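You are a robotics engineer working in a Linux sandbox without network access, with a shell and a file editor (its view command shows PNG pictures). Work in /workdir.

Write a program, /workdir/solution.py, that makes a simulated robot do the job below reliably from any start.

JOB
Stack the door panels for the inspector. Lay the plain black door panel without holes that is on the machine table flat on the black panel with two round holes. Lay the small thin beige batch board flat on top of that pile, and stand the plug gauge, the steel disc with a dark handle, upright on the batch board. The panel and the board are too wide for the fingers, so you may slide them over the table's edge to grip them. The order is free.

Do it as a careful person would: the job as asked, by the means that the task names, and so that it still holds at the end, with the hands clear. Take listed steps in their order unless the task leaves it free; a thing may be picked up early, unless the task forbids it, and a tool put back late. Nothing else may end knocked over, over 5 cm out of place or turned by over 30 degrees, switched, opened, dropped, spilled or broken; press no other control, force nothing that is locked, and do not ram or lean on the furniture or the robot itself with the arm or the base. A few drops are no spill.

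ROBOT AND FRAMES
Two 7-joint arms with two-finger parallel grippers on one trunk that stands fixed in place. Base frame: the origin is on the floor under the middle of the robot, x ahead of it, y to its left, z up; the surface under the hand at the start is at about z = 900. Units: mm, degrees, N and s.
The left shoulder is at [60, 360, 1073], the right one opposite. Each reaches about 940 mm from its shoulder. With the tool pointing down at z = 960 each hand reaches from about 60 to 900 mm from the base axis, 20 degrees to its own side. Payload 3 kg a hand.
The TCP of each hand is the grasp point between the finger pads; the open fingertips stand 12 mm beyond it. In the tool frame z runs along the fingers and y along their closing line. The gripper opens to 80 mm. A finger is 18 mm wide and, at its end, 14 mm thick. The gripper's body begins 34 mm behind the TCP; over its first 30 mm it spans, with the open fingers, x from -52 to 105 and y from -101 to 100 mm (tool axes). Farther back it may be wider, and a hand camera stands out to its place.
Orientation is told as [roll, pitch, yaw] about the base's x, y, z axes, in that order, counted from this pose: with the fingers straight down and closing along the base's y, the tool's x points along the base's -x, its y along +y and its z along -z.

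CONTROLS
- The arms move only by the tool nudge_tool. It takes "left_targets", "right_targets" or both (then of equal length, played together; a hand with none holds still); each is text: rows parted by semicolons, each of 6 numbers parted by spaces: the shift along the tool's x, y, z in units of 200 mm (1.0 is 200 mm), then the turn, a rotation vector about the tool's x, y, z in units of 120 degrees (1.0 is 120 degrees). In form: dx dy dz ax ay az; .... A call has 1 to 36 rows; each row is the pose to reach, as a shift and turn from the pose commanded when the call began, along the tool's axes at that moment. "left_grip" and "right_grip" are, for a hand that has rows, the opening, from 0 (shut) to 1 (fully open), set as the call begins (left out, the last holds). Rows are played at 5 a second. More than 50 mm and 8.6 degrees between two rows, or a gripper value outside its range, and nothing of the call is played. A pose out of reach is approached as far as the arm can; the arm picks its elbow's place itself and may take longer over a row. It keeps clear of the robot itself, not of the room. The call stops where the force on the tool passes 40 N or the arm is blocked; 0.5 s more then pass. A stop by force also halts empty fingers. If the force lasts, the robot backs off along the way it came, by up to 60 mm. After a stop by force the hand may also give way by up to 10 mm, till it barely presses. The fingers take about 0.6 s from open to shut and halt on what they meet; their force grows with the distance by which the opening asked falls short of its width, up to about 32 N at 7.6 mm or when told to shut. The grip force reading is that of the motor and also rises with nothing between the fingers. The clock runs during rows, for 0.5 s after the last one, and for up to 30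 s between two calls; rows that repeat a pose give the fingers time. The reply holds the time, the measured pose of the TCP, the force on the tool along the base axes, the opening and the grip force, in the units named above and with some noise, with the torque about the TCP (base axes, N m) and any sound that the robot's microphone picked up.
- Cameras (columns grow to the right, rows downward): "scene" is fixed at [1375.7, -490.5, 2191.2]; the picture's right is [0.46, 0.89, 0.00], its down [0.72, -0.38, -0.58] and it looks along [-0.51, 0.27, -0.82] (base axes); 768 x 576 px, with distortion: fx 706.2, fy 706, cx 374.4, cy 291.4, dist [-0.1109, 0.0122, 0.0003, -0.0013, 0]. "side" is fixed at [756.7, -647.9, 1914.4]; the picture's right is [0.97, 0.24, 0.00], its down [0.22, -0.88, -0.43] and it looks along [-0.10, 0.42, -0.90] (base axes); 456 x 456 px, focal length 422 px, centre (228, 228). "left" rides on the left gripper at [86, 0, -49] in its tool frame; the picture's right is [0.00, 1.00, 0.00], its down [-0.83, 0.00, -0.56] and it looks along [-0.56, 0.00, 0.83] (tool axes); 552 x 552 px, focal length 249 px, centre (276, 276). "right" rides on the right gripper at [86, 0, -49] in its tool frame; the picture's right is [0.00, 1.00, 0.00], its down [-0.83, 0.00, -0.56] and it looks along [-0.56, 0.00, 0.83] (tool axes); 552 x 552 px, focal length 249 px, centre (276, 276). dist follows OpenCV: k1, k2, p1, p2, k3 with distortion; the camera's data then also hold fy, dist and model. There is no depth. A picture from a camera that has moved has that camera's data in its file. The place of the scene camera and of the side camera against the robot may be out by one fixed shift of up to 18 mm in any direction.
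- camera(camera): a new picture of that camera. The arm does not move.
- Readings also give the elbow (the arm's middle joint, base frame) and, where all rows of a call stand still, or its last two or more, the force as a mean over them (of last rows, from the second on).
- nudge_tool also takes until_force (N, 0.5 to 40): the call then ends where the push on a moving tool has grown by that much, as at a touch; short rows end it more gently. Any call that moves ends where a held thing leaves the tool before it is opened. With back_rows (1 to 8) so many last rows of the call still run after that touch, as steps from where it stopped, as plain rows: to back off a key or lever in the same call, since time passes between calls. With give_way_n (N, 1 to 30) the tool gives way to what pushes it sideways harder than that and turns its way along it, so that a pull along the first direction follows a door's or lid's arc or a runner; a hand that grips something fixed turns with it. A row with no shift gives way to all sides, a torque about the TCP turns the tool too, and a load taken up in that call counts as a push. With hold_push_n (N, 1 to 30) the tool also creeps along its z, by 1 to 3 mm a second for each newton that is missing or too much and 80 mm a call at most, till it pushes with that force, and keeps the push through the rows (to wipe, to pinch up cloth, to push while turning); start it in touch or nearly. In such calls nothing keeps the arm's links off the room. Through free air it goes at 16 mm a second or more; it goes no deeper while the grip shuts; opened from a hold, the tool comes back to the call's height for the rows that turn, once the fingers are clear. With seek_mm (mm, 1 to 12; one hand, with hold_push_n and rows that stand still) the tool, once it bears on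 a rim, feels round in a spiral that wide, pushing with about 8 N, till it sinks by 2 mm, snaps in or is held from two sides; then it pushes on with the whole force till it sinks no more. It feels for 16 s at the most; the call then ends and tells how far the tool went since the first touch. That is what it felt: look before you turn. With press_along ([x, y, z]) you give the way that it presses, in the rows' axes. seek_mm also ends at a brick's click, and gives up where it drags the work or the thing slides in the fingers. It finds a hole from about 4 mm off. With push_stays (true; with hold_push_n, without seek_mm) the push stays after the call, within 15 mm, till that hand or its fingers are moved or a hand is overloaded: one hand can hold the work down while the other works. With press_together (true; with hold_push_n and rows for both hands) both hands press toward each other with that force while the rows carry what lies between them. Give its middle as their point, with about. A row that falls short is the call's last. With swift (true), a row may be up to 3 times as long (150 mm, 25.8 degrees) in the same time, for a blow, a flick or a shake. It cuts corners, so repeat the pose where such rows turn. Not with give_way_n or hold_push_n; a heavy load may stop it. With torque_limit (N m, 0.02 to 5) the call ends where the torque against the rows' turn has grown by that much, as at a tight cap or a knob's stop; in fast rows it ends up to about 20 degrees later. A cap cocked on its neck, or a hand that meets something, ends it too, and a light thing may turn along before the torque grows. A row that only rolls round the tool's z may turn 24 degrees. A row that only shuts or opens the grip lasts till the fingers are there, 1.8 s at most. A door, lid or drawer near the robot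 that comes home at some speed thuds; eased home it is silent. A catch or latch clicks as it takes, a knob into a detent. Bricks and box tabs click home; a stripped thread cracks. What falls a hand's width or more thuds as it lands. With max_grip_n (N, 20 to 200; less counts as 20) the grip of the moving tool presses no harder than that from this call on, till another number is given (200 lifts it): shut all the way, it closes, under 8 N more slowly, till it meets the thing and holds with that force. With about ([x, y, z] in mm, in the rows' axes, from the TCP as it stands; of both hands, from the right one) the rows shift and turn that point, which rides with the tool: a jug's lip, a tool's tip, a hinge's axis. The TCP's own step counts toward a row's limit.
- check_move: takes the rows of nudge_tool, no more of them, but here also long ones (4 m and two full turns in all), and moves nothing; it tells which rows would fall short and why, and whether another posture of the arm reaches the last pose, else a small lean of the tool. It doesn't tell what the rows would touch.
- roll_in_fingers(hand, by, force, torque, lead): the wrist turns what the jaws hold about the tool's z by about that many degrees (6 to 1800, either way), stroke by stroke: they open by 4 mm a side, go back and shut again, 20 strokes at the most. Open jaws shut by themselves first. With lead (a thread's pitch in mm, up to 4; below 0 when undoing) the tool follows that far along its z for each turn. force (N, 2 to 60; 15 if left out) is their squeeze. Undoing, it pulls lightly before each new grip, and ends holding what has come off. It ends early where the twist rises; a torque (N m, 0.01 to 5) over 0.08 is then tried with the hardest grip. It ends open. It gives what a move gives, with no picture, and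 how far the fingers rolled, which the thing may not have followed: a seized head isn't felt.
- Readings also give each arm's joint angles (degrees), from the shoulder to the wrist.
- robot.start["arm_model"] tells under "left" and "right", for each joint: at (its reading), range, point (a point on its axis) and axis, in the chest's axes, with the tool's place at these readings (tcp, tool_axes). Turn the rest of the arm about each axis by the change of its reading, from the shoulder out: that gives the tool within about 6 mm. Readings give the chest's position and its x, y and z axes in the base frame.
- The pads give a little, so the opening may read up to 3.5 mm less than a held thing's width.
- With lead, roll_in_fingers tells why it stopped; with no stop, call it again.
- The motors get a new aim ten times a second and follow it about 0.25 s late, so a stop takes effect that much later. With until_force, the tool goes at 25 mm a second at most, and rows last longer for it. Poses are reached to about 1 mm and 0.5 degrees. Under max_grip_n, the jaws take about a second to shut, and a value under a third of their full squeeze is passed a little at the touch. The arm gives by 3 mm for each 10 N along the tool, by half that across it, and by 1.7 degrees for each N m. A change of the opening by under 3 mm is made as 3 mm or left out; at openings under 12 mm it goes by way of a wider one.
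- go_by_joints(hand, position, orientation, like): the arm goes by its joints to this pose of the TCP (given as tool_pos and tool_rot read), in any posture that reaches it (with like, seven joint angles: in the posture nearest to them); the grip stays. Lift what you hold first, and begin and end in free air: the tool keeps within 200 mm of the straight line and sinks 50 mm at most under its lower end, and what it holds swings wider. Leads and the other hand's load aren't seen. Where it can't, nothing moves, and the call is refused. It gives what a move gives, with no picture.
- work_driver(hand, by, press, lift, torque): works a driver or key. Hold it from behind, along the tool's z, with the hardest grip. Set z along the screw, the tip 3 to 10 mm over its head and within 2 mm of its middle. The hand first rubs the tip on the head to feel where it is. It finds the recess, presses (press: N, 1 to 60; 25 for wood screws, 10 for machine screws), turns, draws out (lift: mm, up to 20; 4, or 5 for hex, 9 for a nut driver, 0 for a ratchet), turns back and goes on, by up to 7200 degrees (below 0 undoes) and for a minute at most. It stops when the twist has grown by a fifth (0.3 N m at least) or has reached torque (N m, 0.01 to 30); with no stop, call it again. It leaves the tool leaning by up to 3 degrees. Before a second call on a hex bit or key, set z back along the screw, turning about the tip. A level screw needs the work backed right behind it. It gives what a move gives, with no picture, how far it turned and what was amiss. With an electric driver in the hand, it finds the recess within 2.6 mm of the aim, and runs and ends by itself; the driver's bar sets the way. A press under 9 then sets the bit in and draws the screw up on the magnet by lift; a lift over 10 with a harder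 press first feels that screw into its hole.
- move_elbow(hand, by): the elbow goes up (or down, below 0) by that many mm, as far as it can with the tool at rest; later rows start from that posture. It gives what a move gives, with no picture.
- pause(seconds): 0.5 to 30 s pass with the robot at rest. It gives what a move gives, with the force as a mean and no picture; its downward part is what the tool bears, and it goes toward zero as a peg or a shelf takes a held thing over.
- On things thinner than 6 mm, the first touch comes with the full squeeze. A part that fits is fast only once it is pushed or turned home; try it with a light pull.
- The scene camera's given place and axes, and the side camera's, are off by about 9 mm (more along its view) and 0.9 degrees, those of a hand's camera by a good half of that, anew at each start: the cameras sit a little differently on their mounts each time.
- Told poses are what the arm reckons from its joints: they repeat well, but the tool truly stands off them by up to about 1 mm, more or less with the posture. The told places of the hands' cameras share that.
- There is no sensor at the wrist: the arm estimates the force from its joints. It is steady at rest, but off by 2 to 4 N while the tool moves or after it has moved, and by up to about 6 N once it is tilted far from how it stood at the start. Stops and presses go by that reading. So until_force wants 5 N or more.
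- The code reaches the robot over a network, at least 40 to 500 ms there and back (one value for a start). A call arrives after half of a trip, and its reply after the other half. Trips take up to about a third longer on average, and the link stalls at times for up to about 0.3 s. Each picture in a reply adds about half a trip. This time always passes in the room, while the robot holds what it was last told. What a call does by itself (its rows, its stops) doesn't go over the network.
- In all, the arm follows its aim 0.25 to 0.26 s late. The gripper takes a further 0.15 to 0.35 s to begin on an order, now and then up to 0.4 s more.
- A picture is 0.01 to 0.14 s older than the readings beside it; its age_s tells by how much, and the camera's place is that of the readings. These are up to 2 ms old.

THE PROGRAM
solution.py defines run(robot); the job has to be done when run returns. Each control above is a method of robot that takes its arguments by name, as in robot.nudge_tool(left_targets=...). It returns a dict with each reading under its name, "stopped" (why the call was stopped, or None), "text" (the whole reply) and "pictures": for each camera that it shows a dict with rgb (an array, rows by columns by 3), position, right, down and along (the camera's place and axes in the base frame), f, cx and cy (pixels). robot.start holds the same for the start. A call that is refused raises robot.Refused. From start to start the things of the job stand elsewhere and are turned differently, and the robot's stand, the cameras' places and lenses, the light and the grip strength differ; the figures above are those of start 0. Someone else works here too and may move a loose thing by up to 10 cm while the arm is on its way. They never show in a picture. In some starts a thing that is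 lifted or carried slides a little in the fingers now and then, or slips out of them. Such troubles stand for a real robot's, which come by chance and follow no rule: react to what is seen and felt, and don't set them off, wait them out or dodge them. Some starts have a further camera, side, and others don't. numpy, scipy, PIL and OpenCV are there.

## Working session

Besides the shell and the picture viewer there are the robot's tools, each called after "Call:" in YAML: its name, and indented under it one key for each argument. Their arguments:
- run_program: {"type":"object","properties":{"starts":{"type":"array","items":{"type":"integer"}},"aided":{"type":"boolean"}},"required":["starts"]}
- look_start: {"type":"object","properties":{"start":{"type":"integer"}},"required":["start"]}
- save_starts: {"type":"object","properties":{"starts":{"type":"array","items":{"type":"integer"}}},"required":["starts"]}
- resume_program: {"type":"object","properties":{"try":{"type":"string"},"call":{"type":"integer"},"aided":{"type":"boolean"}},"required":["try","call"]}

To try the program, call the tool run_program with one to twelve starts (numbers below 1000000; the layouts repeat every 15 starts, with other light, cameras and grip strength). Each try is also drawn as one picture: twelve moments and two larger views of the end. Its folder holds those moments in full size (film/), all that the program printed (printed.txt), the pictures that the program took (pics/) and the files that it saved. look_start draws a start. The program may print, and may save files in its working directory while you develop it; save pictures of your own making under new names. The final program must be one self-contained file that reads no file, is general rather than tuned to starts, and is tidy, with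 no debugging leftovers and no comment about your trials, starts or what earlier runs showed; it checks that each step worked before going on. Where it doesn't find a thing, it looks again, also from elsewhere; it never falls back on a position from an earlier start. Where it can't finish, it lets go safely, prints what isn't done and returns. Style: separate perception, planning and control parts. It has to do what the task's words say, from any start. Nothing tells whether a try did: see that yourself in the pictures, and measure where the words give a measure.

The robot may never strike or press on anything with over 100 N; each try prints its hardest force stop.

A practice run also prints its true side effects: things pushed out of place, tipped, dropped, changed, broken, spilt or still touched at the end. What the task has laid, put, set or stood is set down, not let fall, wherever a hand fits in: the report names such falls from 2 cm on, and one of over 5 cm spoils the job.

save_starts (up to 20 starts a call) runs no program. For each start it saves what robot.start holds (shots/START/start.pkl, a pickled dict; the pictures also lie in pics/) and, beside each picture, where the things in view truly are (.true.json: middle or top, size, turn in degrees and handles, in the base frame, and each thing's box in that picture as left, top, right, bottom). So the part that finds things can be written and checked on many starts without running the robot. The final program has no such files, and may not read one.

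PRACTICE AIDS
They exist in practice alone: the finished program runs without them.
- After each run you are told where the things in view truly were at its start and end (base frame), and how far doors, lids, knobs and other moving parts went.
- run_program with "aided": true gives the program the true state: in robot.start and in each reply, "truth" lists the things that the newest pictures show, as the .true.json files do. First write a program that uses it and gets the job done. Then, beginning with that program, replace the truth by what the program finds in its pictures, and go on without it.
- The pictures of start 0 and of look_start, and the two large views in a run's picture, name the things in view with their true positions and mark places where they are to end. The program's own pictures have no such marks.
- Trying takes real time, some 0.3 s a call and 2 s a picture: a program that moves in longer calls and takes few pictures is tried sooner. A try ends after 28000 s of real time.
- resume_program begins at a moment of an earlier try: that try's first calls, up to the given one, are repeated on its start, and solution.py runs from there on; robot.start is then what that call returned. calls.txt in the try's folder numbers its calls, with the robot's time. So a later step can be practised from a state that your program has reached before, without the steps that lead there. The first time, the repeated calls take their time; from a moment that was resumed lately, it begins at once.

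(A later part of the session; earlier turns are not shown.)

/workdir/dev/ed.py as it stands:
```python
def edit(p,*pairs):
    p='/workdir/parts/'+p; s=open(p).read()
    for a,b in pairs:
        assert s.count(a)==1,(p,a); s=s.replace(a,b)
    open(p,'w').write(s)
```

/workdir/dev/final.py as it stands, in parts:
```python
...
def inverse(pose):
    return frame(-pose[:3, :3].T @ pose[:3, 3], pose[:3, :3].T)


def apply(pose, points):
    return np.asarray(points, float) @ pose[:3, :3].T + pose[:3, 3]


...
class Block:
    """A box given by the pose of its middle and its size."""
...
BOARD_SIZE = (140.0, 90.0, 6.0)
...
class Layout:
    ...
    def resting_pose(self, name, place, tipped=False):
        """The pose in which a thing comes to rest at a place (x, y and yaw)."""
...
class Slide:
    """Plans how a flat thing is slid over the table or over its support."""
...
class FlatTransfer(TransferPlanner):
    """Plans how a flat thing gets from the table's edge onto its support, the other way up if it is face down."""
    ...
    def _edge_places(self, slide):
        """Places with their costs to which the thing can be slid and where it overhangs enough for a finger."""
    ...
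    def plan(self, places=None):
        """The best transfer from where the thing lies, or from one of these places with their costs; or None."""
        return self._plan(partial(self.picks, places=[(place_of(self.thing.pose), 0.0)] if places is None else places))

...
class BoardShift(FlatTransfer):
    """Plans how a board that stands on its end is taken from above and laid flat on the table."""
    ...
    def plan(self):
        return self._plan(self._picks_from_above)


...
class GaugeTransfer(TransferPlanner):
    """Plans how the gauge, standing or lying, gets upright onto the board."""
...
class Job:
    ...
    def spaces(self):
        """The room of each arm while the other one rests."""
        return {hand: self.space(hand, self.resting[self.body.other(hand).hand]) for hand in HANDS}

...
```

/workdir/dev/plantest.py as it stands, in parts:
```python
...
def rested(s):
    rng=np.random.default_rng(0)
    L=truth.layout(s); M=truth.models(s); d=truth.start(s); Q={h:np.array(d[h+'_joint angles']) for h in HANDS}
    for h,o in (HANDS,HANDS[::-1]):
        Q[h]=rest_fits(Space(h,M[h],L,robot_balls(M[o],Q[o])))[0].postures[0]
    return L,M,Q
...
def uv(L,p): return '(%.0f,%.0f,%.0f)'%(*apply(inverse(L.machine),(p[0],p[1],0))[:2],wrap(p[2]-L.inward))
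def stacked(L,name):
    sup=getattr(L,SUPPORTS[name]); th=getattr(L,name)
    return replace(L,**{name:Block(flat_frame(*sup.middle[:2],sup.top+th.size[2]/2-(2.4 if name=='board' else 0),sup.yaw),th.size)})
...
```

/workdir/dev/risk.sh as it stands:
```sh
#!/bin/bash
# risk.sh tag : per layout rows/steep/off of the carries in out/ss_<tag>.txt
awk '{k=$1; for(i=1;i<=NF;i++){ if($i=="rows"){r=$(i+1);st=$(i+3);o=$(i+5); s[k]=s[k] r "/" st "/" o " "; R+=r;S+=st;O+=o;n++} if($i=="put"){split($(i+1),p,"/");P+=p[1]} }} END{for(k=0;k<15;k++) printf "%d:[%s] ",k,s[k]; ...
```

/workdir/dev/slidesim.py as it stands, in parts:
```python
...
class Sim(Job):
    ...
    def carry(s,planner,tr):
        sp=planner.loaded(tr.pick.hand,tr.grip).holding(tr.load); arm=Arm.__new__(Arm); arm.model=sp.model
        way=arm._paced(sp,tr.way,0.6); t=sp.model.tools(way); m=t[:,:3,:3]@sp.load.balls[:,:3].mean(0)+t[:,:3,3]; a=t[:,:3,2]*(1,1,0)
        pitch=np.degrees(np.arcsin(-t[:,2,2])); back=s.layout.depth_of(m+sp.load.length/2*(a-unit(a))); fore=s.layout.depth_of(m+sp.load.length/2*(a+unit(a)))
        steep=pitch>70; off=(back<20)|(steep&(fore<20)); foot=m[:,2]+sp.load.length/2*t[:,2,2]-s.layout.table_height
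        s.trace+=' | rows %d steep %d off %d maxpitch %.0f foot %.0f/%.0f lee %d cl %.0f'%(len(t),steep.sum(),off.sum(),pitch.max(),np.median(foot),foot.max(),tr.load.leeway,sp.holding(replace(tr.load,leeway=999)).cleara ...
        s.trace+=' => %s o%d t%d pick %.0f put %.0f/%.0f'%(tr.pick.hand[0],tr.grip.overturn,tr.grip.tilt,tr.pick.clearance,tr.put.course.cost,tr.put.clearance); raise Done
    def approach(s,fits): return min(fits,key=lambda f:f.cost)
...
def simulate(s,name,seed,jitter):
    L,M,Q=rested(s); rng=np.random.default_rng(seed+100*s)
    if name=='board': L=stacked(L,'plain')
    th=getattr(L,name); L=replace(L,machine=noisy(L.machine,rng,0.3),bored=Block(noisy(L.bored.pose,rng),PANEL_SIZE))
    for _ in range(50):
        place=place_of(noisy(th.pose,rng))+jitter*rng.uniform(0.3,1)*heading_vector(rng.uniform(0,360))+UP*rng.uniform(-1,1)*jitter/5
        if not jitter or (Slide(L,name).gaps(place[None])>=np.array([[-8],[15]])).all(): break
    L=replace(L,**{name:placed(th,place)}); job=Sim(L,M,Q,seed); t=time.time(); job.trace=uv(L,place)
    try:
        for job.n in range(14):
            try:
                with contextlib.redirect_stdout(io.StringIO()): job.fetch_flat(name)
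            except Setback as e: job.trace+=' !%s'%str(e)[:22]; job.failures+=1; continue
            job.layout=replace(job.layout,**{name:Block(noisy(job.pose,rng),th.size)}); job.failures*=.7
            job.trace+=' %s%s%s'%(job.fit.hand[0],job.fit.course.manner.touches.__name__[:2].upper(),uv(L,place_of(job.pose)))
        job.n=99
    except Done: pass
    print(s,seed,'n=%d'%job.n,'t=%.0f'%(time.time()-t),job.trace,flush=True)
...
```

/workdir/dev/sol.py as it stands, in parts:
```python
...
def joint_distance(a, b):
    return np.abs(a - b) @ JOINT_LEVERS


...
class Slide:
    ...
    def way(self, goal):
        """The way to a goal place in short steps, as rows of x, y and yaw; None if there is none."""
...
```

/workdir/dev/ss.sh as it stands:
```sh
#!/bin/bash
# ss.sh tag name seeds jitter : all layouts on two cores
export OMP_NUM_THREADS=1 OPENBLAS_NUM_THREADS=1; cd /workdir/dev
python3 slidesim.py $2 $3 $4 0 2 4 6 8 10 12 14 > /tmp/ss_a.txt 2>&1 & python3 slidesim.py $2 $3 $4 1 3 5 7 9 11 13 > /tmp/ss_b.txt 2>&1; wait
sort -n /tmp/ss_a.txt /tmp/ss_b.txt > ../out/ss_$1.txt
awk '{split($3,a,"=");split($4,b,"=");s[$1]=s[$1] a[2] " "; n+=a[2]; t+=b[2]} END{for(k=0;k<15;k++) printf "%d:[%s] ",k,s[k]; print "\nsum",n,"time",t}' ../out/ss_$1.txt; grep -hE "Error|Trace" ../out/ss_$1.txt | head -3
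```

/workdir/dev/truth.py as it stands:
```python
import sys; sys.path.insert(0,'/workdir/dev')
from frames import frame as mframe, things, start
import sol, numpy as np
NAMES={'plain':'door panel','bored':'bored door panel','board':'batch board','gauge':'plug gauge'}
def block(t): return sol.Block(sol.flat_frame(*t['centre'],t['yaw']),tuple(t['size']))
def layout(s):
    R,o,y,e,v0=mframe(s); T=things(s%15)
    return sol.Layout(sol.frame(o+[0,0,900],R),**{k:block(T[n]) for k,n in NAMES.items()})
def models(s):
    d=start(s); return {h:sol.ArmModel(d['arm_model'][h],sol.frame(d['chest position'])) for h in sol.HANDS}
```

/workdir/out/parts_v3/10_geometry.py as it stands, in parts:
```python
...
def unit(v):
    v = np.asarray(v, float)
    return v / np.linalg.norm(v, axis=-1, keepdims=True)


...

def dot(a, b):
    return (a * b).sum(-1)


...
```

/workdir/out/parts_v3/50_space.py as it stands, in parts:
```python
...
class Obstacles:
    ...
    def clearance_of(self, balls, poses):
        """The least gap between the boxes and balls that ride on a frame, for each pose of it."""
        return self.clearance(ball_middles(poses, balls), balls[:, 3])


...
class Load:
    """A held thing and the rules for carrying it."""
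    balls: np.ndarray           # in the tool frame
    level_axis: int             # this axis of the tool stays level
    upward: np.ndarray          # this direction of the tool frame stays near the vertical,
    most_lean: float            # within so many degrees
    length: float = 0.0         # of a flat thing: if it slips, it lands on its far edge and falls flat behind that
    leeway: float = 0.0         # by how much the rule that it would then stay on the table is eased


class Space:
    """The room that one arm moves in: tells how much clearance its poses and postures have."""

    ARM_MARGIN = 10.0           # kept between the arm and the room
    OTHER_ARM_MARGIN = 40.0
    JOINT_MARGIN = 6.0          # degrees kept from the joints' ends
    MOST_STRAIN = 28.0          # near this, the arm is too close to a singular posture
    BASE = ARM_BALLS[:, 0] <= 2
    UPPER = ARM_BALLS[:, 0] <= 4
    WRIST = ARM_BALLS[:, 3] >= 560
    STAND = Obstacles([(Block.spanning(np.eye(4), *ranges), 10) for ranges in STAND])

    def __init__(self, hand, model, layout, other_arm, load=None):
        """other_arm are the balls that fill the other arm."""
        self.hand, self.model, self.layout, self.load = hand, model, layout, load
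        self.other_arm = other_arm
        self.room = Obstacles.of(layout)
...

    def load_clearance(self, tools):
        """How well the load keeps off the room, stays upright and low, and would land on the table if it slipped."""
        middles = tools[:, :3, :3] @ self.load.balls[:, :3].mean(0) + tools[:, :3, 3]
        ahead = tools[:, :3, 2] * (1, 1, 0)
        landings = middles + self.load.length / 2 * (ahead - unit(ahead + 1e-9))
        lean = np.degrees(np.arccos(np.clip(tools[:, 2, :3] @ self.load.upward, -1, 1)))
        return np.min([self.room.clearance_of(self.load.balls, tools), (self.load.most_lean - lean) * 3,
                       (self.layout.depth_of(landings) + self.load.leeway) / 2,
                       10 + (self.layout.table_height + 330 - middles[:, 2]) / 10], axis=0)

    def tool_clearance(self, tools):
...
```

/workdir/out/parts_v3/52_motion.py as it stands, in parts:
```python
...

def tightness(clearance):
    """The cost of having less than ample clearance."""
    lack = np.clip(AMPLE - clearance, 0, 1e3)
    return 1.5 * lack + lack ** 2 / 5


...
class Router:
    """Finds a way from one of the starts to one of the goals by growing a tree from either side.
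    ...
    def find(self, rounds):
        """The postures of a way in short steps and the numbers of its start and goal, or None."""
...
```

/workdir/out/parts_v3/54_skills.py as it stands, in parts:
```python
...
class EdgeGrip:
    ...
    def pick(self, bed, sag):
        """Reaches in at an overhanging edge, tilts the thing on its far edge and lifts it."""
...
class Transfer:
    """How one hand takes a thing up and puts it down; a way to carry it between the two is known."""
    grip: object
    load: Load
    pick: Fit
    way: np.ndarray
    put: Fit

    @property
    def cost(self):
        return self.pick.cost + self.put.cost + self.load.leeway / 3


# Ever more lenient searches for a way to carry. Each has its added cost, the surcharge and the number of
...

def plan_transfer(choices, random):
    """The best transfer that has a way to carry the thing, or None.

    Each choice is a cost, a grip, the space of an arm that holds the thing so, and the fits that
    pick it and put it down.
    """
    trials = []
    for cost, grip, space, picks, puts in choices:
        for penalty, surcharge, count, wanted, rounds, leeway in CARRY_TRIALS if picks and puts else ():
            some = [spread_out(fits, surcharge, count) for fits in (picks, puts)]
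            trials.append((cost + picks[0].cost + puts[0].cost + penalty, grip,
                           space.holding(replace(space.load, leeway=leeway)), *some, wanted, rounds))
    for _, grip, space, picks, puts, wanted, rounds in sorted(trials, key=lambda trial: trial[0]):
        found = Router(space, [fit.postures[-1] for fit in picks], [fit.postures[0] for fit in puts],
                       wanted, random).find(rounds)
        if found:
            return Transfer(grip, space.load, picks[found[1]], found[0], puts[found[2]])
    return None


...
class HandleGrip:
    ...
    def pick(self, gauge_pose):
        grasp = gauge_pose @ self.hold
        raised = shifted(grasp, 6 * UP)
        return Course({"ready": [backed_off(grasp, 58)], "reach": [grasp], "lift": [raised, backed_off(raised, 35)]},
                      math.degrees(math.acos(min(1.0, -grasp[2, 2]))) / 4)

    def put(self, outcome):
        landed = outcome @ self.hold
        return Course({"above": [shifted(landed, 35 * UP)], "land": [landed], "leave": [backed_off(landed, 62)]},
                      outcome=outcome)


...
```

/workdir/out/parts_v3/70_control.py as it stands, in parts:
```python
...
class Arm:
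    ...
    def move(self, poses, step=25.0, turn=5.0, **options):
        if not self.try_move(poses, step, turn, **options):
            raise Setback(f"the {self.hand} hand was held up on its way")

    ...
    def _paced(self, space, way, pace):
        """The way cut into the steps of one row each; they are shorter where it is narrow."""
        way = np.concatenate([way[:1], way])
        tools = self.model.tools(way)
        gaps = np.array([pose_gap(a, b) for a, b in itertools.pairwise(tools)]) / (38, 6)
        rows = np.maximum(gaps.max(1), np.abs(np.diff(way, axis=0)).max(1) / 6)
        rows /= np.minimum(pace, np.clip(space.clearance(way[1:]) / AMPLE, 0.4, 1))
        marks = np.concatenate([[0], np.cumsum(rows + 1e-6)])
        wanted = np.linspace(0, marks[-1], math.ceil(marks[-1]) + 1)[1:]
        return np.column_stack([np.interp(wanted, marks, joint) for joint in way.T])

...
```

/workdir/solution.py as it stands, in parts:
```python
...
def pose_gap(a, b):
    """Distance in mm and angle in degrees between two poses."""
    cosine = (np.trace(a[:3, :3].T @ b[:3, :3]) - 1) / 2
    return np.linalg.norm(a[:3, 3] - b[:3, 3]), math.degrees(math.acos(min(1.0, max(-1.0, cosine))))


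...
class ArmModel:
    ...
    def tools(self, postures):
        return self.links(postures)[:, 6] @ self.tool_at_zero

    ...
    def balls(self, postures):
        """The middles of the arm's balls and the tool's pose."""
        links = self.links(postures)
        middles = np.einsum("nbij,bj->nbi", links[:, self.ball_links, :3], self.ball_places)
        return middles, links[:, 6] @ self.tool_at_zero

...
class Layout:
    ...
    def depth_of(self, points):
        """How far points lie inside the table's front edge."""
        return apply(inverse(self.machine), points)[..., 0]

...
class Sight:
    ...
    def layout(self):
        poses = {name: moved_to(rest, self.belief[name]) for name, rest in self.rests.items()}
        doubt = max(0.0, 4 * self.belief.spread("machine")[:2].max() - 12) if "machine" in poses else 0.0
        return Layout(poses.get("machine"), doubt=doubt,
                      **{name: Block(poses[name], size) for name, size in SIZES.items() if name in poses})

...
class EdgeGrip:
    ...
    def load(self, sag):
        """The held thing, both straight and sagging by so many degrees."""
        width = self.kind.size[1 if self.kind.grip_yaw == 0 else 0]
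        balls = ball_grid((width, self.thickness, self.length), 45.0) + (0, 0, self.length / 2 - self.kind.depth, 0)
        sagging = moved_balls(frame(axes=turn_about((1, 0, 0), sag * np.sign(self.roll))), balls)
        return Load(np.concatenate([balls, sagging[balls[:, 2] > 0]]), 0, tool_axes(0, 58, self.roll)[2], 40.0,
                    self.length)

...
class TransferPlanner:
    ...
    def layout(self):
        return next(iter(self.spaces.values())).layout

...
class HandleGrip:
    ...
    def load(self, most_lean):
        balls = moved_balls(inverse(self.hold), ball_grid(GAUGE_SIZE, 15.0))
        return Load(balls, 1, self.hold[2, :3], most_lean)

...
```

```bash
cd /workdir && python3 - <<'E'
s=open('dev/slidesim.py').read()
s=s.replace("t=time.time(); job.trace=uv(L,place)","t=time.time(); job.trace=uv(L,place); job.failures=float(os.environ.get('FAIL',0))")
s=s.replace("        s.trace+=' => %s o%d","        s.trace+=' len %.0f/%.0f'%(joint_distance(tr.way[0],tr.way[-1]),joint_distance(tr.way[1:],tr.way[:-1]).sum())\n        s.trace+=' => %s o%d")
open('dev/slidesim.py','w').write(s)
E
time FAIL=4 dev/ss.sh b3f board 4 60; dev/risk.sh b3f; grep -o "rows [0-9]* steep [0-9]* off [0-9]*\|len [0-9/]*\|lee [0-9]*" out/ss_b3f.txt | paste - - - | sort -k2n | awk 'NR%4==0 || $2>45' | awk '{printf "%s/%s/%s lee%s %s | ",$2,$4,$6,$8,$10}'
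```

```text
0:[2 1 2 2 ] 1:[1 2 1 1 ] 2:[2 2 2 1 ] 3:[2 1 1 2 ] 4:[1 1 2 2 ] 5:[1 1 2 1 ] 6:[1 1 2 1 ] 7:[1 1 1 1 ] 8:[1 1 2 1 ] 9:[1 1 1 1 ] 10:[1 2 1 1 ] 11:[2 2 2 1 ] 12:[2 1 1 2 ] 13:[2 1 2 1 ] 14:[2 1 1 2 ] 
sum 84 time 816
0:[26/0/0 29/0/0 23/0/0 21/0/0 ] 1:[18/0/0 19/0/0 18/0/0 24/0/0 ] 2:[23/0/0 29/0/0 24/0/0 17/0/0 ] 3:[84/40/0 66/0/0 75/2/0 70/22/0 ] 4:[26/0/0 24/0/0 20/0/0 22/0/0 ] 5:[79/25/25 83/55/0 29/0/0 24/0/0 ] 6:[25/0/0 29/0/0 43/0/0 25/0/0 ] 7:[19/0/0 21/0/0 20/0/0 20/0/0 ] 8:[22/0/0 27/0/0 19/0/0 15/0/0 ] 9:[21/0/0 21/0/0 20/0/0 20/0/0 ] 10:[35/0/0 106/42/0 31/0/0 35/0/0 ] 11:[29/0/0 28/0/0 31/0/0 26/0/0 ] 12:[33/0/0 35/0/0 27/0/0 38/0/0 ] 13:[22/0/0 18/0/0 27/0/0 22/0/0 ] 14:[24/0/0 24/0/0 25/0/0 107/58/0 ] 
carries 60 rows 1963 steep 244 off 25 putcost 223
18/0/0 lee0 806/806 | 19/0/0 lee0 979/979 | 20/0/0 lee0 807/808 | 21/0/0 lee0 1285/1285 | 22/0/0 lee0 718/718 | 24/0/0 lee0 1078/1090 | 24/0/0 lee0 1795/1795 | 25/0/0 lee0 1383/1383 | 27/0/0 lee0 1119/1119 | 29/0/0 lee0 1066/1067 | 29/0/0 lee0 825/839 | 35/0/0 lee0 1549/1592 | 43/0/0 lee0 1756/2262 | 66/0/0 lee0 1672/1686 | 70/22/0 lee0 1988/2076 | 75/2/0 lee0 1936/1939 | 79/25/25 lee0 2382/2403 | 83/55/0 lee0 1848/1962 | 84/40/0 lee0 1626/1805 | 106/42/0 lee0 2596/4019 | 107/58/0 lee0 2927/3032 | 
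real	7m41.567s
user	13m23.637s
sys	0m5.295s
```

```bash
cd /workdir && (time dev/ss.sh p3 plain 1 0) 2>&1 | tail -5; dev/risk.sh p3; cut -d'|' -f2 out/ss_p3.txt | cat -n | cut -c5-140
```

```text
sum 17 time 253

real	2m26.688s
user	4m6.263s
sys	0m4.071s
0:[24/0/0 ] 1:[85/0/0 ] 2:[64/24/38 ] 3:[63/0/0 ] 4:[67/0/0 ] 5:[124/58/0 ] 6:[30/0/0 ] 7:[45/0/0 ] 8:[63/0/0 ] 9:[19/0/0 ] 10:[132/56/50 ] 11:[22/0/0 ] 12:[95/33/25 ] 13:[20/0/0 ] 14:[27/0/0 ] 
carries 15 rows 880 steep 171 off 113 putcost 211
 1	 rows 24 steep 0 off 0 maxpitch 34 foot 70/84 lee 0 cl 20 len 1658/1773 => r o0 t30 pick 24 put 10/25
 2	 rows 85 steep 0 off 0 maxpitch 52 foot 58/136 lee 0 cl 15 len 1810/3665 => r o0 t30 pick 28 put 32/39
 3	 rows 64 steep 24 off 38 maxpitch 84 foot 72/168 lee 150 cl 19 len 1744/2696 => l o0 t30 pick 21 put 10/24
 4	 rows 63 steep 0 off 0 maxpitch 48 foot 64/84 lee 0 cl 20 len 1471/2801 => r o0 t30 pick 44 put 10/36
 5	 rows 67 steep 0 off 0 maxpitch 57 foot 54/73 lee 0 cl 20 len 1251/2054 => r o0 t50 pick 34 put 0/27
 6	 rows 124 steep 58 off 0 maxpitch 87 foot 44/74 lee 0 cl 22 len 3131/4756 => r o0 t50 pick 25 put 0/25
 7	 rows 30 steep 0 off 0 maxpitch 51 foot 88/121 lee 0 cl 22 len 661/701 => r o0 t50 pick 20 put 0/41
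 8	 rows 45 steep 0 off 0 maxpitch 52 foot 87/141 lee 0 cl 17 len 1524/2408 => r o0 t50 pick 43 put 47/39
 9	 rows 63 steep 0 off 0 maxpitch 37 foot 67/98 lee 0 cl 21 len 1506/3622 => r o0 t30 pick 44 put 10/36
10	 rows 19 steep 0 off 0 maxpitch 30 foot 97/107 lee 0 cl 26 len 1040/1047 => r o0 t30 pick 39 put 10/26
11	 rows 132 steep 56 off 50 maxpitch 89 foot 40/94 lee 0 cl 20 len 2536/4069 => l o0 t30 pick 33 put 10/41
12	 rows 22 steep 0 off 0 maxpitch 56 foot 88/97 lee 0 cl 24 len 1763/1763 => l o0 t50 pick 39 put 0/42
13	 rows 95 steep 33 off 25 maxpitch 81 foot 71/114 lee 30 cl 13 len 1255/3631 => l o0 t50 pick 30 put 0/34
14	 rows 20 steep 0 off 0 maxpitch 32 foot 65/84 lee 0 cl 20 len 1361/1426 => r o0 t30 pick 30 put 10/43
15	 rows 27 steep 0 off 0 maxpitch 52 foot 86/137 lee 0 cl 14 len 470/1466 => r o0 t50 pick 27 put 62/32
```

```bash
cd /workdir && python3 - <<'E'
import sys; sys.path.insert(0,'dev')
from ed import edit
edit('50_space.py',
("""    length: float = 0.0         # of a flat thing: if it slips, it lands on its far edge and falls flat behind that
    leeway: float = 0.0         # by how much the rule that it would then stay on the table is eased
""","""    length: float = 0.0         # of a flat thing, along the fingers
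    leeway: float = 0.0         # by how much the rule that it would stay on the table after a slip is eased
"""),
("""    MOST_STRAIN = 28.0          # near this, the arm is too close to a singular posture
""","""    MOST_STRAIN = 28.0          # near this, the arm is too close to a singular posture
    STEEP = 78.0                # a flat thing that lands on its edge at this tilt may fall either way
"""),
("""    def load_clearance(self, tools):
        \"\"\"How well the load keeps off the room, stays upright and low, and would land on the table if it slipped.\"\"\"
        middles = tools[:, :3, :3] @ self.load.balls[:, :3].mean(0) + tools[:, :3, 3]
        ahead = tools[:, :3, 2] * (1, 1, 0)
        landings = middles + self.load.length / 2 * (ahead - unit(ahead + 1e-9))
        lean = np.degrees(np.arccos(np.clip(tools[:, 2, :3] @ self.load.upward, -1, 1)))
        return np.min([self.room.clearance_of(self.load.balls, tools), (self.load.most_lean - lean) * 3,
                       (self.layout.depth_of(landings) + self.load.leeway) / 2,
                       10 + (self.layout.table_height + 330 - middles[:, 2]) / 10], axis=0)
""","""    def _load_middles(self, tools):
        return tools[:, :3, :3] @ self.load.balls[:, :3].mean(0) + tools[:, :3, 3]

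    def landing_depth(self, tools):
        \"\"\"How far inside the table's edge the load would come to lie if it slipped.

        A flat thing lands on its far edge and falls flat behind that or, if it hangs steeply, perhaps ahead of it.
        \"\"\"
        ahead = tools[:, :3, 2] * (1, 1, 0)
        behind, beyond = (self.layout.depth_of(self._load_middles(tools) + self.load.length / 2 * (ahead + fall))
                          for fall in (-unit(ahead + 1e-9), unit(ahead + 1e-9)))
        return np.minimum(behind, beyond + 15 * np.maximum(0, self.STEEP - pitch_of(tools)))

    def load_clearance(self, tools):
        \"\"\"How well the load keeps off the room, stays upright and low, and would land on the table if it slipped.\"\"\"
        lean = np.degrees(np.arccos(np.clip(tools[:, 2, :3] @ self.load.upward, -1, 1)))
        return np.min([self.room.clearance_of(self.load.balls, tools), (self.load.most_lean - lean) * 3,
                       (self.landing_depth(tools) + self.load.leeway) / 2,
                       10 + (self.layout.table_height + 330 - self._load_middles(tools)[:, 2]) / 10], axis=0)
"""))
edit('10_geometry.py',
("""def dot(a, b):""","""def pitch_of(tools):
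    \"\"\"By how many degrees the fingers point below the level.\"\"\"
    return np.degrees(np.arcsin(np.clip(-tools[..., 2, 2], -1, 1)))


def dot(a, b):"""))
s=open('dev/slidesim.py').read()
s=s.replace("steep=pitch>70;","steep=pitch>76;"); open('dev/slidesim.py','w').write(s)
E
python3 build.py lib; cmp solution.py out/final_v3.py; dev/ss.sh p4a plain 1 0; dev/risk.sh p4a;  cut -d'|' -f2 out/ss_p4a.txt | cat -n | cut -c5-140 | sed -n '3p;6p;11p;13p'
```

```text
0:[1 ] 1:[1 ] 2:[2 ] 3:[1 ] 4:[1 ] 5:[1 ] 6:[1 ] 7:[1 ] 8:[1 ] 9:[1 ] 10:[1 ] 11:[2 ] 12:[1 ] 13:[1 ] 14:[1 ] 
sum 17 time 289
0:[22/0/0 ] 1:[90/0/0 ] 2:[171/104/113 ] 3:[62/0/0 ] 4:[74/16/0 ] 5:[129/51/0 ] 6:[29/0/0 ] 7:[78/0/0 ] 8:[71/0/0 ] 9:[19/0/0 ] 10:[59/0/0 ] 11:[22/0/0 ] 12:[155/21/19 ] 13:[20/0/0 ] 14:[27/0/0 ] 
carries 15 rows 1028 steep 192 off 132 putcost 287
 3	 rows 171 steep 104 off 113 maxpitch 90 foot 47/93 lee 150 cl 18 len 1893/5326 => l o0 t30 pick 30 put 10/24
 6	 rows 129 steep 51 off 0 maxpitch 90 foot 47/98 lee 0 cl 21 len 3131/4627 => r o0 t50 pick 25 put 0/25
11	 rows 59 steep 0 off 0 maxpitch 64 foot 59/80 lee 0 cl 15 len 1708/3084 => l o0 t50 pick 19 put 22/43
13	 rows 155 steep 21 off 19 maxpitch 79 foot 56/105 lee 30 cl 15 len 1546/4503 => l o0 t30 pick 17 put 32/33
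```

```bash
cd /workdir && python3 - <<'E'
import sys; sys.path.insert(0,'dev')
from ed import edit
edit('54_skills.py',
("""    put: Fit

    @property
    def cost(self):
        return self.pick.cost + self.put.cost + self.load.leeway / 3
""","""    put: Fit
    risk: float

    @property
    def cost(self):
        return self.pick.cost + self.put.cost + self.load.leeway / 3 + self.risk
"""),
("""def plan_transfer(choices, random):
""","""def carrying_risk(space, way):
    \"\"\"The cost of a way that is longer than usual, or leads where a slip would drop the load off the table.\"\"\"
    tools = space.model.tools(way)
    weights = np.where(space.landing_depth(tools[1:]) < 20, 6, 1)
    return 150 * math.tanh(max(0.0, step_lengths(tools) @ weights - 40) / 150)


def plan_transfer(choices, random):
"""),
("""    for _, grip, space, picks, puts, wanted, rounds in sorted(trials, key=lambda trial: trial[0]):
        found = Router(space, [fit.postures[-1] for fit in picks], [fit.postures[0] for fit in puts],
                       wanted, random).find(rounds)
        if found:
            return Transfer(grip, space.load, picks[found[1]], found[0], puts[found[2]])
    return None
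""","""    best, least = None, np.inf
    for cost, grip, space, picks, puts, wanted, rounds in sorted(trials, key=lambda trial: trial[0]):
        router = Router(space, [fit.postures[-1] for fit in picks], [fit.postures[0] for fit in puts], wanted, random)
        for _ in range(3):
            is_promising = best is None or cost + 15 < least and space.load.leeway <= best.load.leeway
            if not (found := is_promising and router.find(rounds)):
                break
            way, first, last = found
            transfer = Transfer(grip, space.load, picks[first], way, puts[last], carrying_risk(space, way))
            if cost + transfer.risk < least:
                best, least = transfer, cost + transfer.risk
    return best
"""))
edit('52_motion.py',
("""def tightness(clearance):""","""def step_lengths(tools):
    \"\"\"The steps between tool poses, counted in rows of a brisk move.\"\"\"
    return np.array([max(np.divide(pose_gap(a, b), (38, 6))) for a, b in itertools.pairwise(tools)])


def tightness(clearance):"""))
edit('70_control.py',
("""        tools = self.model.tools(way)
        gaps = np.array([pose_gap(a, b) for a, b in itertools.pairwise(tools)]) / (38, 6)
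        rows = np.maximum(gaps.max(1), np.abs(np.diff(way, axis=0)).max(1) / 6)
""","""        rows = np.maximum(step_lengths(self.model.tools(way)), np.abs(np.diff(way, axis=0)).max(1) / 6)
"""))
E
python3 build.py lib; cmp solution.py out/final_v3.py; time dev/ss.sh p4b plain 1 0; dev/risk.sh p4b;  cut -d' ' -f1,3,4 out/ss_p4b.txt | paste - <(cut -d'|' -f2 out/ss_p4b.txt) | cut -c1-150
```

```text
0:[1 ] 1:[1 ] 2:[2 ] 3:[1 ] 4:[1 ] 5:[1 ] 6:[1 ] 7:[1 ] 8:[1 ] 9:[1 ] 10:[1 ] 11:[2 ] 12:[1 ] 13:[1 ] 14:[1 ] 
sum 17 time 373
0:[22/0/0 ] 1:[90/0/0 ] 2:[58/4/30 ] 3:[62/0/0 ] 4:[74/16/0 ] 5:[39/0/0 ] 6:[29/0/0 ] 7:[24/0/0 ] 8:[58/0/0 ] 9:[19/0/0 ] 10:[59/0/0 ] 11:[22/0/0 ] 12:[49/0/17 ] 13:[20/0/0 ] 14:[27/0/0 ] 
carries 15 rows 652 steep 20 off 47 putcost 248
0 n=1 t=7	 rows 22 steep 0 off 0 maxpitch 33 foot 62/84 lee 0 cl 21 len 1658/1734 => r o0 t30 pick 24 put 10/25
1 n=1 t=32	 rows 90 steep 0 off 0 maxpitch 68 foot 56/131 lee 0 cl 15 len 1642/4113 => r o0 t30 pick 43 put 32/40
2 n=2 t=127	 rows 58 steep 4 off 30 maxpitch 78 foot 102/147 lee 150 cl 18 len 1744/2930 => l o0 t30 pick 21 put 10/24
3 n=1 t=11	 rows 62 steep 0 off 0 maxpitch 40 foot 70/90 lee 0 cl 20 len 1597/3084 => r o0 t30 pick 38 put 10/39
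4 n=1 t=10	 rows 74 steep 16 off 0 maxpitch 81 foot 50/102 lee 0 cl 20 len 1319/2473 => r o0 t50 pick 30 put 0/37
5 n=1 t=14	 rows 39 steep 0 off 0 maxpitch 61 foot 47/73 lee 0 cl 20 len 2163/2375 => r o0 t50 pick 27 put 0/25
6 n=1 t=11	 rows 29 steep 0 off 0 maxpitch 50 foot 89/118 lee 0 cl 22 len 661/702 => r o0 t50 pick 20 put 0/41
7 n=1 t=25	 rows 24 steep 0 off 0 maxpitch 38 foot 91/129 lee 0 cl 19 len 706/1403 => r o0 t30 pick 43 put 72/42
8 n=1 t=16	 rows 58 steep 0 off 0 maxpitch 62 foot 58/87 lee 0 cl 20 len 1325/2106 => r o0 t50 pick 28 put 0/37
9 n=1 t=9	 rows 19 steep 0 off 0 maxpitch 30 foot 97/107 lee 0 cl 26 len 1040/1047 => r o0 t30 pick 39 put 10/26
10 n=1 t=13	 rows 59 steep 0 off 0 maxpitch 64 foot 59/80 lee 0 cl 15 len 1708/3084 => l o0 t50 pick 19 put 22/43
11 n=2 t=39	 rows 22 steep 0 off 0 maxpitch 56 foot 88/97 lee 0 cl 24 len 1763/1763 => l o0 t50 pick 39 put 0/42
12 n=1 t=42	 rows 49 steep 0 off 17 maxpitch 61 foot 84/157 lee 30 cl 15 len 1588/1914 => l o0 t30 pick 15 put 10/23
13 n=1 t=8	 rows 20 steep 0 off 0 maxpitch 32 foot 65/84 lee 0 cl 20 len 1361/1426 => r o0 t30 pick 30 put 10/43
14 n=1 t=9	 rows 27 steep 0 off 0 maxpitch 52 foot 86/137 lee 0 cl 14 len 470/1466 => r o0 t50 pick 27 put 62/32
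real	3m54.484s
user	6m3.360s
sys	0m6.369s
```

```bash
cd /workdir && python3 - <<'E'
import sys; sys.path.insert(0,'dev')
from ed import edit
edit('54_skills.py',
("""    weights = np.where(space.landing_depth(tools[1:]) < 20, 6, 1)
    return 150 * math.tanh(max(0.0, step_lengths(tools) @ weights - 40) / 150)
""","""    lengths, is_exposed = step_lengths(tools), space.landing_depth(tools[1:]) < 20
    return 150 * math.tanh((max(0.0, lengths.sum() - 25) / 2 + 5 * lengths[is_exposed].sum()) / 150)
"""))
E
python3 build.py lib; cmp solution.py out/final_v3.py
time dev/ss.sh p4c plain 2 10; dev/risk.sh p4c; cut -d' ' -f1,3,4 out/ss_p4c.txt | paste - <(cut -d'|' -f2 out/ss_p4c.txt) | grep -E "^(2|7|10|12|14|1) " | cut -c1-150
```

```text
0:[1 1 ] 1:[1 1 ] 2:[2 4 ] 3:[1 1 ] 4:[1 1 ] 5:[1 1 ] 6:[1 1 ] 7:[1 1 ] 8:[1 1 ] 9:[1 1 ] 10:[1 1 ] 11:[2 2 ] 12:[1 1 ] 13:[1 1 ] 14:[2 2 ] 
sum 38 time 677
0:[28/0/0 41/0/0 ] 1:[90/13/0 98/0/0 ] 2:[60/17/37 6/0/0 ] 3:[83/1/0 91/0/0 ] 4:[62/0/0 76/36/0 ] 5:[40/0/0 24/0/0 ] 6:[31/0/0 31/0/0 ] 7:[40/0/0 38/0/0 ] 8:[61/22/0 86/49/0 ] 9:[19/0/0 19/0/0 ] 10:[131/0/0 54/0/0 ] 11:[22/0/0 26/0/0 ] 12:[134/46/15 100/55/32 ] 13:[26/0/0 24/0/0 ] 14:[39/0/0 33/0/0 ] 
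carries 30 rows 1613 steep 239 off 84 putcost 420
1 n=1 t=19	 rows 90 steep 13 off 0 maxpitch 81 foot 52/84 lee 0 cl 20 len 1855/3251 => r o0 t30 pick 24 put 10/22
1 n=1 t=16	 rows 98 steep 0 off 0 maxpitch 64 foot 64/124 lee 0 cl 21 len 1888/4259 => r o0 t30 pick 38 put 10/24
2 n=2 t=86	 rows 60 steep 17 off 37 maxpitch 82 foot 87/144 lee 150 cl 20 len 1807/2462 => l o0 t30 pick 24 put 10/24
2 n=4 t=88	 rows 6 steep 0 off 0 maxpitch 50 foot 67/73 lee 0 cl 26 len 220/220 => l o0 t50 pick 25 put 0/27
7 n=1 t=18	 rows 40 steep 0 off 0 maxpitch 36 foot 83/136 lee 0 cl 23 len 1636/3078 => r o0 t30 pick 45 put 57/41
7 n=1 t=13	 rows 38 steep 0 off 0 maxpitch 50 foot 74/133 lee 0 cl 17 len 1964/2299 => r o0 t50 pick 23 put 47/38
10 n=1 t=15	 rows 131 steep 0 off 0 maxpitch 70 foot 39/84 lee 0 cl 20 len 1836/4183 => l o0 t30 pick 26 put 10/47
10 n=1 t=12	 rows 54 steep 0 off 0 maxpitch 34 foot 102/141 lee 0 cl 23 len 2616/3095 => l o0 t30 pick 24 put 10/28
12 n=1 t=58	 rows 134 steep 46 off 15 maxpitch 89 foot 53/129 lee 30 cl 15 len 1819/4228 => l o0 t30 pick 40 put 32/33
12 n=1 t=77	 rows 100 steep 55 off 32 maxpitch 84 foot 49/84 lee 150 cl 19 len 1906/3320 => l o0 t30 pick 32 put 10/35
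14 n=2 t=23	 rows 39 steep 0 off 0 maxpitch 52 foot 86/128 lee 0 cl 14 len 558/1738 => r o0 t50 pick 26 put 62/37
14 n=2 t=29	 rows 33 steep 0 off 0 maxpitch 59 foot 84/112 lee 0 cl 8 len 691/1740 => r o0 t50 pick 32 put 62/37
real	7m54.815s
user	11m3.595s
sys	0m10.270s
```

```bash
cd /workdir && time FAIL=4 dev/ss.sh b4f board 4 60; dev/risk.sh b4f
```

```text
0:[2 1 2 1 ] 1:[1 2 1 1 ] 2:[2 2 2 1 ] 3:[2 2 1 2 ] 4:[1 1 2 2 ] 5:[1 1 2 1 ] 6:[1 1 2 2 ] 7:[1 1 1 1 ] 8:[1 1 2 1 ] 9:[1 1 1 1 ] 10:[1 2 2 1 ] 11:[2 2 2 1 ] 12:[2 1 1 2 ] 13:[2 1 2 1 ] 14:[2 1 1 1 ] 
sum 85 time 805
0:[26/0/0 29/0/0 23/0/0 21/0/0 ] 1:[18/0/0 19/0/0 18/0/0 24/0/0 ] 2:[23/0/0 29/0/0 18/0/0 17/0/0 ] 3:[70/0/0 71/0/0 81/35/0 75/21/0 ] 4:[26/0/0 24/0/0 20/0/0 14/0/0 ] 5:[44/0/0 83/54/0 26/0/0 24/0/0 ] 6:[25/0/0 24/0/0 35/0/0 90/0/0 ] 7:[19/0/0 21/0/0 20/0/0 20/0/0 ] 8:[22/0/0 27/0/0 22/0/0 18/0/0 ] 9:[21/0/0 21/0/0 20/0/0 19/0/0 ] 10:[35/0/0 32/0/0 38/0/0 29/0/0 ] 11:[29/0/0 28/0/0 31/0/0 28/0/0 ] 12:[34/0/0 35/0/0 27/0/0 38/0/0 ] 13:[22/0/0 18/0/0 27/0/0 22/0/0 ] 14:[24/0/0 24/0/0 25/0/0 24/0/0 ] 
carries 60 rows 1817 steep 110 off 0 putcost 256
real	7m38.636s
user	13m17.449s
sys	0m5.223s
```

```bash
cd /workdir && cat dev/plantest.py | head -60; cat dev/lying.py | head -30
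```

```text
import truth,sol,numpy as np,time,sys
from sol import *
def rested(s):
    rng=np.random.default_rng(0)
    L=truth.layout(s); M=truth.models(s); d=truth.start(s); Q={h:np.array(d[h+'_joint angles']) for h in HANDS}
    for h,o in (HANDS,HANDS[::-1]):
        Q[h]=rest_fits(Space(h,M[h],L,robot_balls(M[o],Q[o])))[0].postures[0]
    return L,M,Q
def spaces(L,M,Q): return {h:Space(h,M[h],L,robot_balls(M[o],Q[o])) for h,o in (HANDS,HANDS[::-1])}
def uv(L,p): return '(%.0f,%.0f,%.0f)'%(*apply(inverse(L.machine),(p[0],p[1],0))[:2],wrap(p[2]-L.inward))
def stacked(L,name):
    sup=getattr(L,SUPPORTS[name]); th=getattr(L,name)
    return replace(L,**{name:Block(flat_frame(*sup.middle[:2],sup.top+th.size[2]/2-(2.4 if name=='board' else 0),sup.yaw),th.size)})
if __name__=='__main__':
  for s in map(int,sys.argv[1:]):
    L,M,Q=rested(s); rng=np.random.default_rng(0)
    for name in ('plain','board'):
        S=spaces(L,M,Q); t=time.time()
        ft=FlatTransfer(S,name,15 if name=='plain' else 5,rng); sl=Slide(L,name); msg='NONE'
        tr=ft.plan(ft.edge_places(sl)); t1=time.time()-t
        if tr:
            hd=heading_of(tr.put.course.steps[0][:3,2]); sp=ft.loaded(tr.pick.hand,tr.grip)
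            msg='%s r%d t%d spot %s cl %.0f | lay head %.0f cost %.0f cl %.0f | carry %d cl %.0f | t1 %.1f | from %s'%(tr.pick.hand[0],tr.grip.roll,tr.grip.tilt,uv(L,tr.pick.course.place),tr.pick.clearance,wrap(hd-L.inward),tr.put.course.cost,tr.put.clearance,len(tr.way),sp.clearance(tr.way).min(),t1,uv(L,sl.start))
            L2=L; goal=tr.pick.course.place
            for k in range(5):
                sl=Slide(L2,name); S=spaces(L2,M,Q); st=[]
                way=sl.way(goal)
                if way is None: msg+=' NO WAY'; break
                st=sorted([f for h in HANDS for f in sl.strokes(S[h],way)],key=lambda f:f.cost)
                for alt in ([] if st else sl.sidesteps(goal)):
                    st=sorted([f for h in HANDS for f in sl.strokes(S[h],alt)],key=lambda f:f.cost)
                    if st: msg+=' SIDE'; break
                if not st: msg+=' NO STROKE'; break
                f=st[0]; th=Block(f.course.legs['slide'][-1]@inverse(f.course.legs['touch'][0])@sl.thing.pose,sl.thing.size); L2=replace(L2,**{name:th})
                msg+=' > %s%d c%d %s'%(f.hand[0],round(np.degrees(np.arcsin(min(1,-f.course.steps[0][2,2])))),f.clearance,uv(L,place_of(th.pose)))
                if np.linalg.norm(th.middle[:2]-goal[:2])<1 and abs(wrap(th.yaw-goal[2],180))<2: break
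        print(s,name,msg,'t %.1f'%(time.time()-t),flush=True)
        L=stacked(L,name)
    S=spaces(L,M,Q); t=time.time(); tr=GaugeTransfer(S,rng).plan()
    print(s,'gauge',tr and (tr.pick.hand,tr.grip,round(tr.pick.clearance),round(tr.put.clearance),len(tr.way)),'t %.1f'%(time.time()-t))
from plantest import *
for s in map(int,sys.argv[1:]):
    L,M,Q=rested(s); L=stacked(stacked(L,'plain'),'board'); rng=np.random.default_rng(s)
    g=L.gauge.middle; msg=''; t=time.time()
    for hd in range(0,360,45):
        place=np.array([*(g[:2]-(0 if s in (0,1,7) else 50)*heading_vector(L.inward)[:2]),L.inward+hd])
        L2=replace(L,gauge=Block(L.resting_pose('gauge',place,True),GAUGE_SIZE))
        P=GaugeTransfer(spaces(L2,M,Q),rng,lambda:0.0)
        if P.plan(): r='ok'
        else:
            P=GaugeShift(spaces(L2,M,Q),rng,lambda:0.0); tr=P.plan()
            if tr:
                L3=replace(L,gauge=Block(tr.put.course.outcome,GAUGE_SIZE))
                r='sh%d'%tr.grip.pitch+('+' if GaugeTransfer(spaces(L3,M,Q),rng,lambda:0.0).plan() else 'FAIL')
            else: r='NO'+('p' if not any(P.picks(h,gr) for h in HANDS for gr in P.grips) else 'h%d'%len(P._handy_poses))
        msg+=' %d:%s'%(hd,r)
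    print(s,uv(L,[*g[:2],0]),np.round(g[:2]),msg,'t %.0f'%(time.time()-t),flush=True)
```

```bash
cd /workdir && cat > dev/cmpplans.py <<'E'
"""Gauge, face-down and standing-board plans with a given source file: cmpplans.py file"""
import sys,importlib.util
spec=importlib.util.spec_from_file_location('sol',sys.argv[1]); m=importlib.util.module_from_spec(spec); sys.modules['sol']=m; spec.loader.exec_module(m)
from plantest import *
def brief(tr): return 'NONE' if not tr else '%s p%.0f c%.0f/%.0f w%d l%d'%(tr.pick.hand[0],getattr(tr.grip,'pitch',0),tr.pick.cost,tr.put.cost,len(tr.way),tr.load.leeway)
for s in range(15):
    L,M,Q=rested(s); rng=np.random.default_rng(s); t=time.time(); P=stacked(L,'plain')
    g=GaugeTransfer(spaces(stacked(P,'board'),M,Q),rng,lambda:0.0).plan()
    pl=FlatTransfer(spaces(P,M,Q),'board',4.0,True,rng,lambda:0.0); d=pl.plan(pl._edge_places(Slide(P,'board')))
    out=[]
    for depth,yaw in((70,0),(150,60)):
        v=apply(inverse(P.machine),P.board.middle)[1]; place=np.array([*apply(P.machine,(depth,v,0))[:2],P.inward+yaw])
        S=replace(P,board=Block(P.resting_pose('board',place,True),BOARD_SIZE)); out.append(brief(BoardShift(spaces(S,M,Q),rng,lambda:0.0).plan()))
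    print(s,'| G',brief(g),'| D',brief(d),'| S',' ; '.join(out),'| t%.0f'%(time.time()-t),flush=True)
E
cd dev; export OMP_NUM_THREADS=1 OPENBLAS_NUM_THREADS=1; (timeout 560 python3 cmpplans.py ../out/final_v3.py > /tmp/c3.txt 2>&1 & timeout 560 python3 cmpplans.py final.py > /tmp/c4.txt 2>&1; wait); paste -d'\n' /tmp/c3.txt /tmp/c4.txt
```

```text
0 | G r p68 c8/0 w30 l0 | D r p0 c40/4 w39 l0 | S r p0 c0/21 w31 l0 ; r p0 c0/20 w20 l0 | t12
0 | G r p68 c8/0 w30 l0 | D r p0 c40/4 w39 l0 | S r p0 c0/21 w31 l0 ; r p0 c0/20 w20 l0 | t12
1 | G r p90 c0/0 w26 l0 | D r p0 c16/4 w22 l0 | S r p0 c0/19 w26 l0 ; r p0 c2/20 w26 l0 | t8
1 | G r p90 c0/0 w26 l0 | D r p0 c16/4 w22 l0 | S r p0 c0/19 w22 l0 ; r p0 c2/20 w27 l0 | t8
2 | G l p48 c28/13 w33 l0 | D l p0 c36/4 w18 l0 | S NONE ; NONE | t9
2 | G l p48 c28/13 w33 l0 | D l p0 c36/4 w18 l0 | S NONE ; NONE | t9
3 | G r p90 c0/0 w33 l0 | D r p0 c34/0 w52 l0 | S r p0 c5/21 w24 l0 ; r p0 c0/20 w20 l0 | t9
3 | G r p90 c0/0 w33 l0 | D r p0 c34/0 w52 l0 | S r p0 c3/19 w24 l0 ; r p0 c0/20 w20 l0 | t9
4 | G r p56 c19/0 w51 l0 | D r p0 c20/0 w23 l0 | S r p0 c0/21 w16 l0 ; r p0 c0/20 w17 l0 | t8
4 | G r p56 c19/0 w51 l0 | D r p0 c20/0 w23 l0 | S r p0 c0/21 w16 l0 ; r p0 c0/20 w17 l0 | t9
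5 | G l p70 c5/0 w18 l0 | D r p0 c21/4 w40 l0 | S r p0 c0/19 w31 l0 ; r p0 c0/15 w23 l0 | t9
5 | G l p70 c5/0 w18 l0 | D r p0 c21/4 w40 l0 | S r p0 c0/23 w22 l0 ; r p0 c0/15 w24 l0 | t9
6 | G l p70 c5/0 w13 l0 | D r p0 c25/4 w31 l0 | S r p0 c0/19 w16 l0 ; r p0 c0/15 w15 l0 | t10
6 | G l p70 c5/0 w13 l0 | D r p0 c25/4 w31 l0 | S r p0 c0/19 w16 l0 ; r p0 c0/15 w15 l0 | t10
7 | G r p90 c0/0 w16 l0 | D r p0 c31/4 w18 l0 | S r p0 c0/21 w28 l0 ; r p0 c0/20 w21 l0 | t8
7 | G r p90 c0/0 w16 l0 | D r p0 c31/4 w18 l0 | S r p0 c0/21 w28 l0 ; r p0 c0/20 w21 l0 | t9
8 | G r p90 c0/0 w44 l0 | D r p0 c19/4 w17 l0 | S r p0 c0/19 w24 l0 ; r p0 c0/20 w18 l0 | t9
8 | G r p90 c0/0 w44 l0 | D r p0 c19/4 w17 l0 | S r p0 c0/19 w24 l0 ; r p0 c0/20 w18 l0 | t9
9 | G r p90 c0/0 w34 l0 | D r p0 c17/4 w31 l0 | S r p0 c0/19 w16 l0 ; r p0 c0/20 w25 l0 | t9
9 | G r p90 c0/0 w34 l0 | D r p0 c17/4 w31 l0 | S r p0 c0/19 w16 l0 ; r p0 c0/20 w25 l0 | t10
10 | G l p70 c5/0 w25 l0 | D l p0 c30/4 w31 l0 | S r p0 c0/19 w28 l0 ; r p0 c0/15 w39 l0 | t11
10 | G l p70 c5/0 w25 l0 | D l p0 c30/4 w31 l0 | S r p0 c0/19 w28 l0 ; r p0 c0/15 w39 l0 | t11
11 | G l p70 c5/0 w23 l0 | D r p0 c42/4 w43 l0 | S r p0 c0/21 w30 l0 ; r p0 c0/20 w24 l0 | t14
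11 | G l p70 c5/0 w23 l0 | D r p0 c42/4 w43 l0 | S r p0 c0/21 w30 l0 ; r p0 c0/20 w24 l0 | t14
12 | G r p56 c14/0 w37 l0 | D l p0 c23/4 w45 l0 | S l p0 c0/23 w32 l0 ; l p0 c0/20 w20 l0 | t10
12 | G r p56 c14/0 w37 l0 | D l p0 c23/4 w45 l0 | S l p0 c0/21 w24 l0 ; l p0 c0/20 w17 l0 | t11
13 | G r p70 c5/0 w32 l0 | D r p0 c36/0 w38 l0 | S r p0 c0/19 w23 l0 ; r p0 c0/15 w15 l0 | t9
13 | G r p70 c5/0 w32 l0 | D r p0 c36/0 w38 l0 | S r p0 c0/19 w23 l0 ; r p0 c0/15 w15 l0 | t10
14 | G r p90 c0/0 w12 l0 | D r p0 c49/4 w54 l0 | S r p0 c0/21 w26 l0 ; r p0 c0/20 w20 l0 | t15
14 | G r p90 c0/0 w12 l0 | D r p0 c49/4 w54 l0 | S r p0 c0/21 w26 l0 ; r p0 c0/20 w20 l0 | t14
```

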